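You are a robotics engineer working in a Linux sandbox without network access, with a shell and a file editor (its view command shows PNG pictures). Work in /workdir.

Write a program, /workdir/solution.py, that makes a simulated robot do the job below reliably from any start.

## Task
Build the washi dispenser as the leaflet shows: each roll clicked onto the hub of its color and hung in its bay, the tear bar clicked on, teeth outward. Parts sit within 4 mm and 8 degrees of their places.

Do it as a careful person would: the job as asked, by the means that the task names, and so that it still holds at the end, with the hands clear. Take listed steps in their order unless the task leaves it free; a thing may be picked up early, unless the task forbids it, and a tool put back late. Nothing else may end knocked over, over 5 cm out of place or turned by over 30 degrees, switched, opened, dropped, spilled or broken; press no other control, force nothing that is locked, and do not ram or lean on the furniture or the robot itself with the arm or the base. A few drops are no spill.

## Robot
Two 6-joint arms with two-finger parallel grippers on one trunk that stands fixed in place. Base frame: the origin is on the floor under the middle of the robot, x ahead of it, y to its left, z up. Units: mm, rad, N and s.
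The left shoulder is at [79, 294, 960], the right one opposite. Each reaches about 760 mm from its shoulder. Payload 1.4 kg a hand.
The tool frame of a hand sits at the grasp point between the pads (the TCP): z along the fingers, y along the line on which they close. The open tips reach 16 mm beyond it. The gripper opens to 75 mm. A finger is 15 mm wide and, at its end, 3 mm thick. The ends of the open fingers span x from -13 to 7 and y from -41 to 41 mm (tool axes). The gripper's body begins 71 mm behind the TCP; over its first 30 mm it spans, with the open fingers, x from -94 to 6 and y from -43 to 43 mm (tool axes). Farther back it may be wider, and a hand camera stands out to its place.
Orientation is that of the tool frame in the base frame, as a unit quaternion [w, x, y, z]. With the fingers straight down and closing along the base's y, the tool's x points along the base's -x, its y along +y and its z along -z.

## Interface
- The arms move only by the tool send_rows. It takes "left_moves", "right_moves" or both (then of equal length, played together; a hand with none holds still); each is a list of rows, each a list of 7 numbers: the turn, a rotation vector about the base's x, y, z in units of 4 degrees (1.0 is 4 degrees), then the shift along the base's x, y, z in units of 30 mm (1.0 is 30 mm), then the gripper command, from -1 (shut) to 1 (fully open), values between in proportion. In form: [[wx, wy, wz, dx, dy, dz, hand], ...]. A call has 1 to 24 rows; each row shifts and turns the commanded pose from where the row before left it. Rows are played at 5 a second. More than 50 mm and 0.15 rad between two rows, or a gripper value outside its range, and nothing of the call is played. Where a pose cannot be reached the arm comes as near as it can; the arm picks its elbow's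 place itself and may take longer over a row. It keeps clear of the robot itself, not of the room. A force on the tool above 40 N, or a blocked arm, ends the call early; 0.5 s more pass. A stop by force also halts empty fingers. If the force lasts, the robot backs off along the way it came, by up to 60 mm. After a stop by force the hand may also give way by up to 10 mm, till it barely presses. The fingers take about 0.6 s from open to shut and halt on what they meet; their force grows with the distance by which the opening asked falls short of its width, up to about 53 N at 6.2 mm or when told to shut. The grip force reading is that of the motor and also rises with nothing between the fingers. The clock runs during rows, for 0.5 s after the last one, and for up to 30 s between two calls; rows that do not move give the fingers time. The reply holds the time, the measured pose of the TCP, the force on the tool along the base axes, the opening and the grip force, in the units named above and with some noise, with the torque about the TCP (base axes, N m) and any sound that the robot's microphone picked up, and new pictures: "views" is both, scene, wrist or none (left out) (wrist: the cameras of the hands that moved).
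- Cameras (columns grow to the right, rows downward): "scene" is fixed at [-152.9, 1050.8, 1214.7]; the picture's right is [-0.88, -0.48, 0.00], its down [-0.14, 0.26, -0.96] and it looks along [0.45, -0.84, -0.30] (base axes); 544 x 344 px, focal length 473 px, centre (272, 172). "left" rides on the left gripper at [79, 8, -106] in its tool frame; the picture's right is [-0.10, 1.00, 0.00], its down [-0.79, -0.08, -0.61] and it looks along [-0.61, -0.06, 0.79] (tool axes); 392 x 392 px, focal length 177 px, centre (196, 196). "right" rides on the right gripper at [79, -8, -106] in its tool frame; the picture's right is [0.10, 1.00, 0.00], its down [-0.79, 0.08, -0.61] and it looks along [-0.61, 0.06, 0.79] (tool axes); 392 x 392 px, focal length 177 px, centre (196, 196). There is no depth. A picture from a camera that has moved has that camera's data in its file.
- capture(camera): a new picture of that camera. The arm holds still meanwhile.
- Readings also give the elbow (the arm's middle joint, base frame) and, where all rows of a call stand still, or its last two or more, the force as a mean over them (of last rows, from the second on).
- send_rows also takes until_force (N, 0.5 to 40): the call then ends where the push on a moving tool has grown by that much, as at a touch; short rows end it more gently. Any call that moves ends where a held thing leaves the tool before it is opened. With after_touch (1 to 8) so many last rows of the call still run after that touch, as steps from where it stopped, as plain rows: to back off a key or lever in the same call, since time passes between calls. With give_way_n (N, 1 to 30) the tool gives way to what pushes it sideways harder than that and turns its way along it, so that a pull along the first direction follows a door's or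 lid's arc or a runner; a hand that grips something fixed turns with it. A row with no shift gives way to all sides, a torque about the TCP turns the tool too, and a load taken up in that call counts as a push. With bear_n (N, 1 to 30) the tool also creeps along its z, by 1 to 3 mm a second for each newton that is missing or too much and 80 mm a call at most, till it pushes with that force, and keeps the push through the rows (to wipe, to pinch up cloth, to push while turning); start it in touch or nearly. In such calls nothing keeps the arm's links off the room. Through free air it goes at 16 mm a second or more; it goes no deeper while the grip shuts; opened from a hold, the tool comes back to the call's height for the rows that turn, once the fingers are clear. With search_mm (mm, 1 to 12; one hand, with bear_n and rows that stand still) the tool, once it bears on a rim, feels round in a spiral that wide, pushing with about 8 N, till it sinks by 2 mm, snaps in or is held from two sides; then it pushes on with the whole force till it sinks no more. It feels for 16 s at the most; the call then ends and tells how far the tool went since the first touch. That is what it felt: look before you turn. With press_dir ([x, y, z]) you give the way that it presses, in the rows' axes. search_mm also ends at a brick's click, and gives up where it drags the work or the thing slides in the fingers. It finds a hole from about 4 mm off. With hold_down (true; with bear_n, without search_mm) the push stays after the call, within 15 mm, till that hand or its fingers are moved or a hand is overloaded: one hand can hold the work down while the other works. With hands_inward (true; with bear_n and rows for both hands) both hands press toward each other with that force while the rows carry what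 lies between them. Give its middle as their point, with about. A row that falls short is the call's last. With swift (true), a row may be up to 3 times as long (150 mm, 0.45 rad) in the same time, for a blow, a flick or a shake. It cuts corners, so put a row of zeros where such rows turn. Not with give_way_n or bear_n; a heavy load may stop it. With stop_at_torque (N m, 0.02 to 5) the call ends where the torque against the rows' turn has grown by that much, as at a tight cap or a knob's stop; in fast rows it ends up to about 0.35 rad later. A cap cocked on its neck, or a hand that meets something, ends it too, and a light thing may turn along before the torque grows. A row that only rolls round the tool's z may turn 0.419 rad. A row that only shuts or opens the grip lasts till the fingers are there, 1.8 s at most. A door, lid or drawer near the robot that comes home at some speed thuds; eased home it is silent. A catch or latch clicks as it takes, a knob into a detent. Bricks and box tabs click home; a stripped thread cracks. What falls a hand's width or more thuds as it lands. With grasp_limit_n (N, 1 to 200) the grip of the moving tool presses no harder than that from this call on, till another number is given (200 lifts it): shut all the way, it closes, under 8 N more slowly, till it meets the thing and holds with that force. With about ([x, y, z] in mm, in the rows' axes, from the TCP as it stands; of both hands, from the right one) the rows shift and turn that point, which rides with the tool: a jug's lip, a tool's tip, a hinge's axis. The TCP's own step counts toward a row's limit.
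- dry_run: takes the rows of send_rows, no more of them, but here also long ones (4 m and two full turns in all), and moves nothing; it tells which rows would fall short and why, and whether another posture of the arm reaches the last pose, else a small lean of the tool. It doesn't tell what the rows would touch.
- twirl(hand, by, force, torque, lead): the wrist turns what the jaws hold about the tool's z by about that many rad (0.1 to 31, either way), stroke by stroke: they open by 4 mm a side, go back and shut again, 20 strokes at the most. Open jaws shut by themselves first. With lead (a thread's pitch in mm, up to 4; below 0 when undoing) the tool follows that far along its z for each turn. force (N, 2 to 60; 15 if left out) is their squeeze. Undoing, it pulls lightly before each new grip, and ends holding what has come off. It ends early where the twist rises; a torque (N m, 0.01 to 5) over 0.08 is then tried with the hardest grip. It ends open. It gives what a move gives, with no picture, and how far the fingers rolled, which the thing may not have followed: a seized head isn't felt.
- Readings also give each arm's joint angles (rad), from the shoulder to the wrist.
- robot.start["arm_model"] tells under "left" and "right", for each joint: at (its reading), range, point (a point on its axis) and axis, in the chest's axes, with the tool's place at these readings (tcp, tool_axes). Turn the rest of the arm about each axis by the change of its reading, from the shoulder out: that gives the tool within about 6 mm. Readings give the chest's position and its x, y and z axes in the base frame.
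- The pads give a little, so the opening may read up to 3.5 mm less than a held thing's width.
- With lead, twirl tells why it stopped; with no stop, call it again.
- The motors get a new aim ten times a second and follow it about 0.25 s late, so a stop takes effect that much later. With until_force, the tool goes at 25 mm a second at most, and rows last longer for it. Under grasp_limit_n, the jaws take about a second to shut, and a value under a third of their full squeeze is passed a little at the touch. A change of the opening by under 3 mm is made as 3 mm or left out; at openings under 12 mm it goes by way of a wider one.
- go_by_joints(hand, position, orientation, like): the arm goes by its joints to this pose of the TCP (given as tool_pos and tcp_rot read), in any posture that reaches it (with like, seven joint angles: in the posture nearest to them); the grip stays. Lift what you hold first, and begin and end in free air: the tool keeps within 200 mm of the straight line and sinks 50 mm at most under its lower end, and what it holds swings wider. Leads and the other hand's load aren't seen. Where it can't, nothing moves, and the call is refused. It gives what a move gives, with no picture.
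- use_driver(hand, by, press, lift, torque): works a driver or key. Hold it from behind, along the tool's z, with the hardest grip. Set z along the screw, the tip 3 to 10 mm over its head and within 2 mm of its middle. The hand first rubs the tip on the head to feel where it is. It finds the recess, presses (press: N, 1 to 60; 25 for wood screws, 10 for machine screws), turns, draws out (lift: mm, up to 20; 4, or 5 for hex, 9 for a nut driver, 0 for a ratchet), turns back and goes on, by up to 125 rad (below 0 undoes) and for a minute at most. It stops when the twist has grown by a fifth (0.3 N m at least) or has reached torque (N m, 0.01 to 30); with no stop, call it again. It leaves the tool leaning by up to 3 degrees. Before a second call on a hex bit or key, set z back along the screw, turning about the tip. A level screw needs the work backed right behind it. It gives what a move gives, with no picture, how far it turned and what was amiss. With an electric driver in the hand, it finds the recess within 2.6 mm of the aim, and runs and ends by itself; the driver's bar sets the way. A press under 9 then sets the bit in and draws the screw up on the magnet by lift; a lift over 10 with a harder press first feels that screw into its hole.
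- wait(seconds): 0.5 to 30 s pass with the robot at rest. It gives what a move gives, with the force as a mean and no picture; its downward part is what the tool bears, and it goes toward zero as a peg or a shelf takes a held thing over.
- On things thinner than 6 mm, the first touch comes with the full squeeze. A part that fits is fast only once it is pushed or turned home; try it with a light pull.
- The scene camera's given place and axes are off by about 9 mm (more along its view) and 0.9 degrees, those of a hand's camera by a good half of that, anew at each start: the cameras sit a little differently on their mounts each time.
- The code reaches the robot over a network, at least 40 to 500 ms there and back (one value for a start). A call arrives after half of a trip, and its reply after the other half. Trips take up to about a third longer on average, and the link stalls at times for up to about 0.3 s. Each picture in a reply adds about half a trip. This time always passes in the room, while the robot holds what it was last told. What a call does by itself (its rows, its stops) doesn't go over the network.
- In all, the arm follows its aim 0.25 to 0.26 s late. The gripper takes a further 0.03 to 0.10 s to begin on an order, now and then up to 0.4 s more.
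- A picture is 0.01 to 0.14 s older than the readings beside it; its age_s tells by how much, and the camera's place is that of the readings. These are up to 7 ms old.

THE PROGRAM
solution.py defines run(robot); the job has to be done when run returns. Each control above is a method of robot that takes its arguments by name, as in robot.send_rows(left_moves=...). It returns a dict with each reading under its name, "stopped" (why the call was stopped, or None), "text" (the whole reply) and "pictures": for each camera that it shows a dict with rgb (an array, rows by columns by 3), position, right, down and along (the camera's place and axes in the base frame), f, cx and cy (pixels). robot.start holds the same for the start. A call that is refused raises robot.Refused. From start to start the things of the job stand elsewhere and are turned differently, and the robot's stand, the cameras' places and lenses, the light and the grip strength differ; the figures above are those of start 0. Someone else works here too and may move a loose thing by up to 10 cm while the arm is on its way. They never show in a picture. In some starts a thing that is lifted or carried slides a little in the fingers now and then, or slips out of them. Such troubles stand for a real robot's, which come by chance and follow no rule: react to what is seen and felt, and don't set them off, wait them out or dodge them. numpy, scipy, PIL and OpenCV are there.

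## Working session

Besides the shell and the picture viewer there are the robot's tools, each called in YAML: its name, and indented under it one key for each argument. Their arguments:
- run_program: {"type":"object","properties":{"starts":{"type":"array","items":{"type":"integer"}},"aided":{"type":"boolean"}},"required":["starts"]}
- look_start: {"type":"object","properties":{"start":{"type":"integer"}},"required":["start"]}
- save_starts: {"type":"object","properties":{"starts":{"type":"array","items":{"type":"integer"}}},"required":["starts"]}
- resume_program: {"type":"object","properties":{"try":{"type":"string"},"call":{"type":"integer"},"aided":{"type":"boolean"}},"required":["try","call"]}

Start 0 reads:
time_s: 0.0
left_tool_pos: [345.2, 191.4, 975.8]
left_tcp_rot: [0.0, 0.002, 1.0, -0.003]
left_wrist_force: [-0.5, -1.0, -0.3]
left_wrist_torque: [0.0, -0.01, 0.0]
left_width: 75.0
left_grip_force: 0.0
left_joint angles: [0.318, 0.284, 0.0, 1.517, 1.34, 1.566, 0.314]
left_elbow: [150.1, 271.0, 1212.9]
right_tool_pos: [268.6, -449.2, 1001.1]
right_tcp_rot: [0.0, 0.001, 1.0, -0.004]
right_wrist_force: [-0.6, -1.1, 0.1]
right_wrist_torque: [0.0, 0.01, -0.02]
right_width: 75.0
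right_grip_force: 0.0
right_joint angles: [-0.529, 0.079, 0.0, 1.66, 1.398, 1.58, -0.527]
right_elbow: [95.2, -321.0, 1222.9]
chest position: [0.2, 0.0, 959.8]
chest axes: [[1.0, -0.0004, 0.0], [0.0004, 1.0, 0.0], [0.0, 0.0, 1.0]]
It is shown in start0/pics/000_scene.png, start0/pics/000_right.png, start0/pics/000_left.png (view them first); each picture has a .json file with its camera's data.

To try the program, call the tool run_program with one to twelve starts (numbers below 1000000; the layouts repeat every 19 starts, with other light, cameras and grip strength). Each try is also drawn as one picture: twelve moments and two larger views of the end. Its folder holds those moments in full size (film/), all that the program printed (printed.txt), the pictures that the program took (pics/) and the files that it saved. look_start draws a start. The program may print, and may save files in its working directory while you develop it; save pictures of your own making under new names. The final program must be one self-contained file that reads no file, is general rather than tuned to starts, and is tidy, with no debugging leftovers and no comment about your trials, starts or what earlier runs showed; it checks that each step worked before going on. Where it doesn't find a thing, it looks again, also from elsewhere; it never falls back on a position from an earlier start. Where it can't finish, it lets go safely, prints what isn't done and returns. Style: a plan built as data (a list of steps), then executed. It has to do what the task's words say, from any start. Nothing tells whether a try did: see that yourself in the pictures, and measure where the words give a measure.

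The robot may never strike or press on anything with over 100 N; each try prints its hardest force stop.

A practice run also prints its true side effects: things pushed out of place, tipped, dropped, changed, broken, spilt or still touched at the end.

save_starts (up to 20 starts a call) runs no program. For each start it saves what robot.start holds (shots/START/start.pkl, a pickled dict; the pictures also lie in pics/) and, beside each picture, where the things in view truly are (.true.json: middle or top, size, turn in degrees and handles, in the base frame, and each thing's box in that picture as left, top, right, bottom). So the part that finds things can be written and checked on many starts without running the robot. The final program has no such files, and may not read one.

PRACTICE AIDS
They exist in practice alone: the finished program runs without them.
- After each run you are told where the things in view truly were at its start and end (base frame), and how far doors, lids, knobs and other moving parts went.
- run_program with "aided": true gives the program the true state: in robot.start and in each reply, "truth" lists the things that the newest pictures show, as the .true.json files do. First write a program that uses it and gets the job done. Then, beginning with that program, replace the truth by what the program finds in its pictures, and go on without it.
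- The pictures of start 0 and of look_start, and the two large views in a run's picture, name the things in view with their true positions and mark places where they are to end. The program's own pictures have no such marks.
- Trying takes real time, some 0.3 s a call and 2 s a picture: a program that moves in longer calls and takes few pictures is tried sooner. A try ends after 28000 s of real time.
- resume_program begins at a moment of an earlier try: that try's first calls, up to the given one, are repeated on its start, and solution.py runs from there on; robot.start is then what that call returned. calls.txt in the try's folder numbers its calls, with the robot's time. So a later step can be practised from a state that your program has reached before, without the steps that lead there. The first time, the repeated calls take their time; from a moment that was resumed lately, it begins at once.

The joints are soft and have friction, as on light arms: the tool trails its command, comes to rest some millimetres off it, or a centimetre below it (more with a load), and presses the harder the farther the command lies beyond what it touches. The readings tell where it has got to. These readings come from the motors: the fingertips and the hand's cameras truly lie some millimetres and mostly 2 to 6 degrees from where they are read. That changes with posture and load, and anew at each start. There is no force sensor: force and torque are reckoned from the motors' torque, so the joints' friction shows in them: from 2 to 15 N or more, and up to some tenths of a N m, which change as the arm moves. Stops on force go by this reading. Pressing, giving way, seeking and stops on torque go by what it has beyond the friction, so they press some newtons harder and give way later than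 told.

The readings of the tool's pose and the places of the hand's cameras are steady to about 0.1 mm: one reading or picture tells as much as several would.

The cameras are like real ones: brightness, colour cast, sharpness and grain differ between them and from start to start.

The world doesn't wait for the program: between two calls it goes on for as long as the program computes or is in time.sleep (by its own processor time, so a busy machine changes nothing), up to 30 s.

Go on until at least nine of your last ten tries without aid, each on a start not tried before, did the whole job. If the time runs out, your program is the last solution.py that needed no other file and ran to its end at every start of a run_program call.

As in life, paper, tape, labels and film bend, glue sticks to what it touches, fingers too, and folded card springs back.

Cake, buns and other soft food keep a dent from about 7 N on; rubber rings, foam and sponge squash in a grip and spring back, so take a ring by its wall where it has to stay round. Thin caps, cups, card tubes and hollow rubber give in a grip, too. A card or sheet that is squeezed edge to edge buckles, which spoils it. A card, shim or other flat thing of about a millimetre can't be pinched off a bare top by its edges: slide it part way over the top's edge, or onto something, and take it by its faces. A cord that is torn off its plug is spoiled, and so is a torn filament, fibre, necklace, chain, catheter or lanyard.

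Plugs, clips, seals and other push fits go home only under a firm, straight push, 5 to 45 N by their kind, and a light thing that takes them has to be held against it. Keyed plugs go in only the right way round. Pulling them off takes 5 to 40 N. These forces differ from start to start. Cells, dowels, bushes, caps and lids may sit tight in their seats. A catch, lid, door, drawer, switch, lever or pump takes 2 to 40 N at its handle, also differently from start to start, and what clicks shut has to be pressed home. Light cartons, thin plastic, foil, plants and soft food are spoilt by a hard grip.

```bash
cd /workdir; ls -laR . | head -50; cat start0/pics/*.json; nproc; free -g; python3 -c "import numpy, scipy, cv2, PIL, sys; print(sys.version, numpy.__version__, scipy.__version__, cv2.__version__)"
```

```text
.:
total 16
drwxr-xr-x  4 agent agent 4096 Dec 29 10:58 .
drwxr-xr-x 22 root  root  4096 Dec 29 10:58 ..
drwxr-xr-x  2 agent agent 4096 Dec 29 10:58 pics
drwxr-xr-x  3 agent agent 4096 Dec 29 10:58 start0

./pics:
total 8
drwxr-xr-x 2 agent agent 4096 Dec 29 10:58 .
drwxr-xr-x 4 agent agent 4096 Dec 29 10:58 ..

./start0:
total 12
drwxr-xr-x 3 agent agent 4096 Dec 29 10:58 .
drwxr-xr-x 4 agent agent 4096 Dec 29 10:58 ..
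drwxr-xr-x 2 agent agent 4096 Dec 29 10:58 pics

./start0/pics:
total 860
drwxr-xr-x 2 agent agent   4096 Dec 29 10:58 .
drwxr-xr-x 3 agent agent   4096 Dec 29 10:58 ..
-rw-r--r-- 1 agent agent    196 Jan  1  1970 000_left.json
-rw-r--r-- 1 agent agent 237883 Jan  1  1970 000_left.png
-rw-r--r-- 1 agent agent    197 Jan  1  1970 000_right.json
-rw-r--r-- 1 agent agent 255634 Jan  1  1970 000_right.png
-rw-r--r-- 1 agent agent    199 Jan  1  1970 000_scene.json
-rw-r--r-- 1 agent agent 357782 Jan  1  1970 000_scene.png
{"position": [265.4, 200.5, 1082.3], "right": [0.0998, 0.995, -0.0054], "down": [0.787, -0.0756, 0.6123], "along": [0.6087, -0.0653, -0.7906], "f": 177.4, "cx": 196.0, "cy": 196.0, "age_s": 0.045}{"position": [189.4, -456.0, 1107.7], "right": [-0.0966, 0.9952, -0.0102], "down": [0.7875, 0.0828, 0.6108], "along": [0.6087, 0.051, -0.7918], "f": 177.4, "cx": 196.0, "cy": 196.0, "age_s": 0.021}{"position": [-152.9, 1050.8, 1214.7], "right": [-0.8797, -0.4756, 0.0], "down": [-0.1409, 0.2606, -0.9551], "along": [0.4542, -0.8402, -0.2962], "f": 472.6, "cx": 272.0, "cy": 172.0, "age_s": 0.094}2
               total        used        free      shared  buff/cache   available
Mem:               3           0           3           0           0           3
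Swap:              0           0           0
3.13.15 (main, Aug  5 2026, 12:25:43) [GCC 15.3.0] 2.3.5 1.16.1 4.12.0
```

View /workdir/start0/pics/000_scene.png

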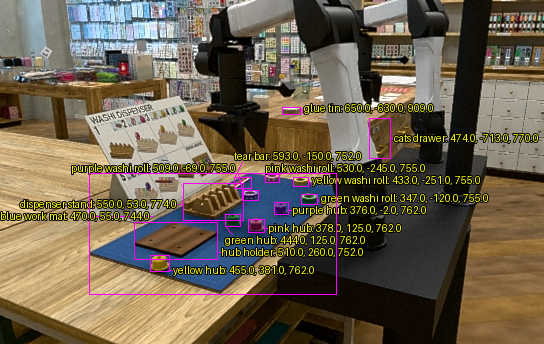

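View /workdir/start0/pics/000_right.png

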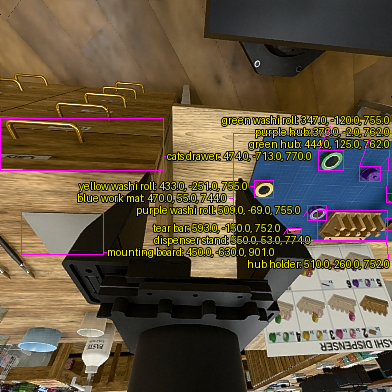

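View /workdir/start0/pics/000_left.png

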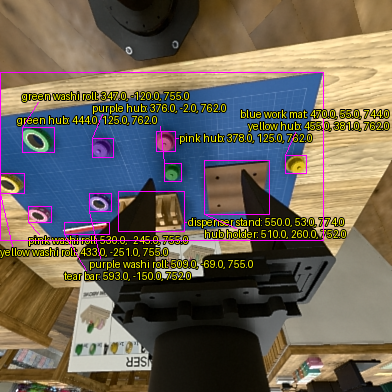

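save_starts:
  starts: [0,1,2,3,4,5,6,7,8,9,10,11,12,13,14,15,16,17,18]

```text
shots/0: start.pkl, pics/000_scene.true.json, pics/000_right.true.json, pics/000_left.true.json
shots/1: start.pkl, pics/000_scene.true.json, pics/000_right.true.json, pics/000_left.true.json
shots/2: start.pkl, pics/000_scene.true.json, pics/000_right.true.json, pics/000_left.true.json
shots/3: start.pkl, pics/000_scene.true.json, pics/000_right.true.json, pics/000_left.true.json
shots/4: start.pkl, pics/000_scene.true.json, pics/000_right.true.json, pics/000_left.true.json
shots/5: start.pkl, pics/000_scene.true.json, pics/000_right.true.json, pics/000_left.true.json
shots/6: start.pkl, pics/000_scene.true.json, pics/000_right.true.json, pics/000_left.true.json
shots/7: start.pkl, pics/000_scene.true.json, pics/000_right.true.json, pics/000_left.true.json
shots/8: start.pkl, pics/000_scene.true.json, pics/000_right.true.json, pics/000_left.true.json
shots/9: start.pkl, pics/000_scene.true.json, pics/000_right.true.json, pics/000_left.true.json
shots/10: start.pkl, pics/000_scene.true.json, pics/000_right.true.json, pics/000_left.true.json
shots/11: start.pkl, pics/000_scene.true.json, pics/000_right.true.json, pics/000_left.true.json
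shots/12: start.pkl, pics/000_scene.true.json, pics/000_right.true.json, pics/000_left.true.json
shots/13: start.pkl, pics/000_scene.true.json, pics/000_right.true.json, pics/000_left.true.json
shots/14: start.pkl, pics/000_scene.true.json, pics/000_right.true.json, pics/000_left.true.json
shots/15: start.pkl, pics/000_scene.true.json, pics/000_right.true.json, pics/000_left.true.json
shots/16: start.pkl, pics/000_scene.true.json, pics/000_right.true.json, pics/000_left.true.json
shots/17: start.pkl, pics/000_scene.true.json, pics/000_right.true.json, pics/000_left.true.json
shots/18: start.pkl, pics/000_scene.true.json, pics/000_right.true.json, pics/000_left.true.json
```

look_start:
  start: 1

```text
time_s: 0.0
left_tool_pos: [273.5, 449.4, 974.6]
left_tcp_rot: [0.0, -0.001, 1.0, 0.005]
left_wrist_force: [0.5, -0.2, -0.3]
left_wrist_torque: [0.04, 0.02, 0.01]
left_width: 75.0
left_grip_force: 0.0
left_joint angles: [-0.522, 0.093, 0.0, 1.751, 1.295, 1.58, -0.52]
left_elbow: [99.0, 322.1, 1223.0]
right_tool_pos: [342.7, -195.8, 975.5]
right_tcp_rot: [0.0, 0.0, 1.0, 0.001]
right_wrist_force: [-0.2, 0.7, 0.4]
right_wrist_torque: [-0.01, 0.01, -0.02]
right_width: 75.0
right_grip_force: 0.1
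right_joint angles: [0.309, 0.272, 0.0, 1.534, 1.335, 1.569, 0.307]
right_elbow: [145.9, -271.9, 1213.9]
chest position: [0.1, -0.2, 959.9]
chest axes: [[1.0, -0.0004, 0.0], [0.0004, 1.0, 0.0], [0.0, 0.0, 1.0]]
pictures: runs/002_start1/pics/000_scene.png, runs/002_start1/pics/000_right.png, runs/002_start1/pics/000_left.png
```

```bash
cd /workdir; ls -R shots/0; cat shots/0/pics/000_scene.true.json; echo; cat shots/0/pics/000_left.true.json; python3 -c "
import pickle
s=pickle.load(open('shots/0/start.pkl','rb'))
for k,v in s.items():
    if k=='pictures':
        for c,p in v.items(): print(c,{a:(b if a!='rgb' else b.shape) for a,b in p.items()})
    else: print(k,v)
"
```

```text
shots/0:
pics
start.pkl

shots/0/pics:
000_left.json
000_left.png
000_left.true.json
000_right.json
000_right.png
000_right.true.json
000_scene.json
000_scene.png
000_scene.true.json
{"time_s": 0.0, "things": [{"name": "dispenser stand", "centre": [550.0, 53.0, 774.0], "size": [142.0, 100.0, 52.0], "yaw": 91.0, "tilt": 0, "foot_top_z": [748.0, 800.0], "box": [183, 183, 243, 220]}, {"name": "pink hub", "centre": [378.0, 125.0, 762.0], "size": [37.0, 37.0, 29.0], "yaw": -67.0, "tilt": 0, "foot_top_z": [748.0, 777.0], "box": [248, 219, 264, 232]}, {"name": "yellow hub", "centre": [455.0, 381.0, 762.0], "size": [37.0, 37.0, 29.0], "yaw": 1.0, "tilt": 0, "foot_top_z": [748.0, 777.0], "box": [150, 255, 169, 271]}, {"name": "green hub", "centre": [444.0, 125.0, 762.0], "size": [37.0, 37.0, 29.0], "yaw": -92.0, "tilt": 0, "foot_top_z": [748.0, 777.0], "box": [225, 214, 240, 226]}, {"name": "purple hub", "centre": [376.0, -2.0, 762.0], "size": [37.0, 37.0, 29.0], "yaw": -79.0, "tilt": 0, "foot_top_z": [748.0, 777.0], "box": [274, 202, 288, 214]}, {"name": "pink washi roll", "centre": [530.0, -245.0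, 755.0], "size": [44.0, 44.0, 15.0], "yaw": 21.0, "tilt": 0, "foot_top_z": [748.0, 763.0], "box": [265, 174, 279, 182]}, {"name": "yellow washi roll", "centre": [433.0, -251.0, 755.0], "size": [44.0, 44.0, 15.0], "yaw": -164.0, "tilt": 0, "foot_top_z": [748.0, 763.0], "box": [293, 177, 308, 186]}, {"name": "green washi roll", "centre": [347.0, -120.0, 755.0], "size": [44.0, 44.0, 15.0], "yaw": 67.0, "tilt": 0, "foot_top_z": [748.0, 763.0], "box": [301, 194, 317, 204]}, {"name": "purple washi roll", "centre": [509.0, -69.0, 755.0], "size": [44.0, 44.0, 15.0], "yaw": 105.0, "tilt": 0, "foot_top_z": [748.0, 763.0], "box": [242, 190, 258, 200]}, {"name": "tear bar", "centre": [593.0, -150.0, 752.0], "size": [134.0, 18.0, 9.0], "yaw": -84.0, "tilt": 0, "foot_top_z": [748.0, 757.0], "box": [234, 177, 251, 188]}, {"name": "mounting board", "centre": [450.0, -630.0, 901.0], "size": [150.0, 110.0, 2.0], "yaw": -90.0, "tilt": 0, "foot_top_z": [900.0, 902.0]}, {"name": "hub holder", "centre": [510.0, 260.0, 752.0], "size": [132.0, 132.0, 9.0], "yaw": -90.0, "tilt": 0, "foot_top_z": [748.0, 757.0], "box": [134, 222, 217, 259]}, {"name": "blue work mat", "centre": [470.0, 55.0, 744.0], "size": [680.0, 340.0, 8.0], "yaw": -90.0, "tilt": 0, "foot_top_z": [740.0, 748.0], "box": [89, 173, 336, 294]}, {"name": "cats drawer", "centre": [474.0, -713.0, 770.0], "handles": [[298.0, -713.0, 769.0]], "moves": "slides", "axis": [-1.0, 0.0, 0.0], "now": 0.0, "shut_open": [0.0, 302.0], "box": [369, 118, 390, 158]}, {"name": "glue tin", "centre": [650.0, -630.0, 909.0], "size": [72.0, 72.0, 18.0], "yaw": 180.0, "tilt": 0, "foot_top_z": [900.0, 918.0], "box": [282, 107, 300, 114]}]}
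{"time_s": 0.0, "things": [{"name": "dispenser stand", "centre": [550.0, 53.0, 774.0], "size": [142.0, 100.0, 52.0], "yaw": 91.0, "tilt": 0, "foot_top_z": [748.0, 800.0], "box": [118, 191, 184, 231]}, {"name": "pink hub", "centre": [378.0, 125.0, 762.0], "size": [37.0, 37.0, 29.0], "yaw": -67.0, "tilt": 0, "foot_top_z": [748.0, 777.0], "box": [156, 131, 175, 151]}, {"name": "yellow hub", "centre": [455.0, 381.0, 762.0], "size": [37.0, 37.0, 29.0], "yaw": 1.0, "tilt": 0, "foot_top_z": [748.0, 777.0], "box": [285, 155, 306, 173]}, {"name": "green hub", "centre": [444.0, 125.0, 762.0], "size": [37.0, 37.0, 29.0], "yaw": -92.0, "tilt": 0, "foot_top_z": [748.0, 777.0], "box": [164, 163, 181, 181]}, {"name": "purple hub", "centre": [376.0, -2.0, 762.0], "size": [37.0, 37.0, 29.0], "yaw": -79.0, "tilt": 0, "foot_top_z": [748.0, 777.0], "box": [92, 138, 113, 157]}, {"name": "pink washi roll", "centre": [530.0, -245.0, 755.0], "size": [44.0, 44.0, 15.0], "yaw": 21.0, "tilt": 0, "foot_top_z": [748.0, 763.0], "box": [28, 206, 51, 222]}, {"name": "yellow washi roll", "centre": [433.0, -251.0, 755.0], "size": [44.0, 44.0, 15.0], "yaw": -164.0, "tilt": 0, "foot_top_z": [748.0, 763.0], "box": [0, 173, 24, 193]}, {"name": "green washi roll", "centre": [347.0, -120.0, 755.0], "size": [44.0, 44.0, 15.0], "yaw": 67.0, "tilt": 0, "foot_top_z": [748.0, 763.0], "box": [22, 127, 54, 152]}, {"name": "purple washi roll", "centre": [509.0, -69.0, 755.0], "size": [44.0, 44.0, 15.0], "yaw": 105.0, "tilt": 0, "foot_top_z": [748.0, 763.0], "box": [89, 193, 111, 211]}, {"name": "tear bar", "centre": [593.0, -150.0, 752.0], "size": [134.0, 18.0, 9.0], "yaw": -84.0, "tilt": 0, "foot_top_z": [748.0, 757.0], "box": [64, 222, 109, 234]}, {"name": "mounting board", "centre": [450.0, -630.0, 901.0], "size":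 [150.0, 110.0, 2.0], "yaw": -90.0, "tilt": 0, "foot_top_z": [900.0, 902.0]}, {"name": "hub holder", "centre": [510.0, 260.0, 752.0], "size": [132.0, 132.0, 9.0], "yaw": -90.0, "tilt": 0, "foot_top_z": [748.0, 757.0], "box": [204, 160, 269, 214]}, {"name": "blue work mat", "centre": [470.0, 55.0, 744.0], "size": [680.0, 340.0, 8.0], "yaw": -90.0, "tilt": 0, "foot_top_z": [740.0, 748.0], "box": [0, 72, 323, 240]}, {"name": "cats drawer", "centre": [474.0, -713.0, 770.0], "handles": [[298.0, -713.0, 769.0]], "moves": "slides", "axis": [-1.0, 0.0, 0.0], "now": 0.0, "shut_open": [0.0, 302.0]}, {"name": "glue tin", "centre": [650.0, -630.0, 909.0], "size": [72.0, 72.0, 18.0], "yaw": 180.0, "tilt": 0, "foot_top_z": [900.0, 918.0]}]}stopped None
text time_s: 0.0
left_tool_pos: [345.2, 191.4, 975.8]
left_tcp_rot: [0.0, 0.002, 1.0, -0.003]
left_wrist_force: [-0.5, -1.0, -0.3]
left_wrist_torque: [0.0, -0.01, 0.0]
left_width: 75.0
left_grip_force: 0.0
left_joint angles: [0.318, 0.284, 0.0, 1.517, 1.34, 1.566, 0.314]
left_elbow: [150.1, 271.0, 1212.9]
right_tool_pos: [268.6, -449.2, 1001.1]
right_tcp_rot: [0.0, 0.001, 1.0, -0.004]
right_wrist_force: [-0.6, -1.1, 0.1]
right_wrist_torque: [0.0, 0.01, -0.02]
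right_width: 75.0
right_grip_force: 0.0
right_joint angles: [-0.529, 0.079, 0.0, 1.66, 1.398, 1.58, -0.527]
right_elbow: [95.2, -321.0, 1222.9]
chest position: [0.2, 0.0, 959.8]
chest axes: [[1.0, -0.0004, 0.0], [0.0004, 1.0, 0.0], [0.0, 0.0, 1.0]]
time_s 0.0
left_tool_pos [345.2, 191.4, 975.8]
left_tcp_rot [0.0, 0.002, 1.0, -0.003]
left_wrist_force [-0.5, -1.0, -0.3]
left_wrist_torque [0.0, -0.01, 0.0]
left_width 75.0
left_grip_force 0.0
left_joint angles [0.318, 0.284, 0.0, 1.517, 1.34, 1.566, 0.314]
left_elbow [150.1, 271.0, 1212.9]
right_tool_pos [268.6, -449.2, 1001.1]
right_tcp_rot [0.0, 0.001, 1.0, -0.004]
right_wrist_force [-0.6, -1.1, 0.1]
right_wrist_torque [0.0, 0.01, -0.02]
right_width 75.0
right_grip_force 0.0
right_joint angles [-0.529, 0.079, 0.0, 1.66, 1.398, 1.58, -0.527]
right_elbow [95.2, -321.0, 1222.9]
chest position [0.2, 0.0, 959.8]
chest axes [[1.0, -0.0004, 0.0], [0.0004, 1.0, 0.0], [0.0, 0.0, 1.0]]
scene {'position': array([-152.9, 1050.8, 1214.7]), 'right': array([-0.8797, -0.4756,  0.    ]), 'down': array([-0.1409,  0.2606, -0.9551]), 'along': array([ 0.4542, -0.8402, -0.2962]), 'f': 472.6, 'cx': 272.0, 'cy': 172.0, 'age_s': 0.094, 'rgb': (344, 544, 3)}
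right {'position': array([ 189.4, -456. , 1107.7]), 'right': array([-0.0966,  0.9952, -0.0102]), 'down': array([0.7875, 0.0828, 0.6108]), 'along': array([ 0.6087,  0.051 , -0.7918]), 'f': 177.4, 'cx': 196.0, 'cy': 196.0, 'age_s': 0.021, 'rgb': (392, 392, 3)}
left {'position': array([ 265.4,  200.5, 1082.3]), 'right': array([ 0.0998,  0.995 , -0.0054]), 'down': array([ 0.787 , -0.0756,  0.6123]), 'along': array([ 0.6087, -0.0653, -0.7906]), 'f': 177.4, 'cx': 196.0, 'cy': 196.0, 'age_s': 0.045, 'rgb': (392, 392, 3)}
arm_model {'left': {'at': [0.31678, 0.28466, 0.0, 1.51599, 1.33989, 1.56643, 0.31433], 'range': [[-2.58309, 3.01942], [-1.53589, 2.05949], [0.0, 0.0], [0.03491, 3.05433], [-1.53589, 1.53589], [0.03491, 3.10669], [-2.05949, 2.05949]], 'point': [[60.0, 300.0, -40.9], [79.0, 293.7, 0.0], [79.0, 293.7, 0.0], [149.4, 270.7, 253.4], [389.1, 192.1, 256.0], [426.7, 179.8, 182.1], [389.2, 191.9, 146.7]], 'axis': [[0.0, 0.0, -1.0], [0.3115, 0.9502, 0.0], [0.0, 0.0, 0.0], [0.3115, 0.9502, 0.0], [0.3115, 0.9502, 0.0], [0.9502, -0.3115, 0.0012], [0.0003, 0.0045, 1.0]], 'slides': [False, False, False, False, False, False, False], 'tcp': [345.2, 191.4, 15.7], 'tool_axes': [[-1.0, 0.0024, 0.0002], [0.0024, 1.0, -0.0045], [-0.0003, -0.0045, -1.0]]}, 'right': {'at': [-0.52796, 0.07941, 0.0, 1.65946, 1.39836, 1.57917, -0.52709], 'range': [[-2.58309, 3.01942], [-1.53589, 2.05949], [0.0, 0.0], [0.03491, 3.05433], [-1.53589, 1.53589], [0.03491, 3.10669], [-2.05949, 2.05949]], 'point': [[60.0, -300.0, -40.9], [77.3, -310.1, 0.0], [77.3, -310.1, 0.0], [95.4, -320.6, 263.2], [312.7, -447.4, 281.3], [347.1, -467.4, 207.5], [312.9, -447.9, 172.0]], 'axis': [[0.0, 0.0, 1.0], [0.5038, 0.8638, 0.0], [0.0, 0.0, 0.0], [0.5038, 0.8638, 0.0], [0.5038, 0.8638, 0.0], [-0.8638, 0.5038, -0.0043], [-0.0005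, -0.0094, -1.0]], 'slides': [False, False, False, False, False, False, False], 'tcp': [268.9, -449.1, 41.1], 'tool_axes': [[-1.0, 0.0009, 0.0004], [0.0009, 1.0, -0.0094], [-0.0005, -0.0094, -1.0]]}}
```

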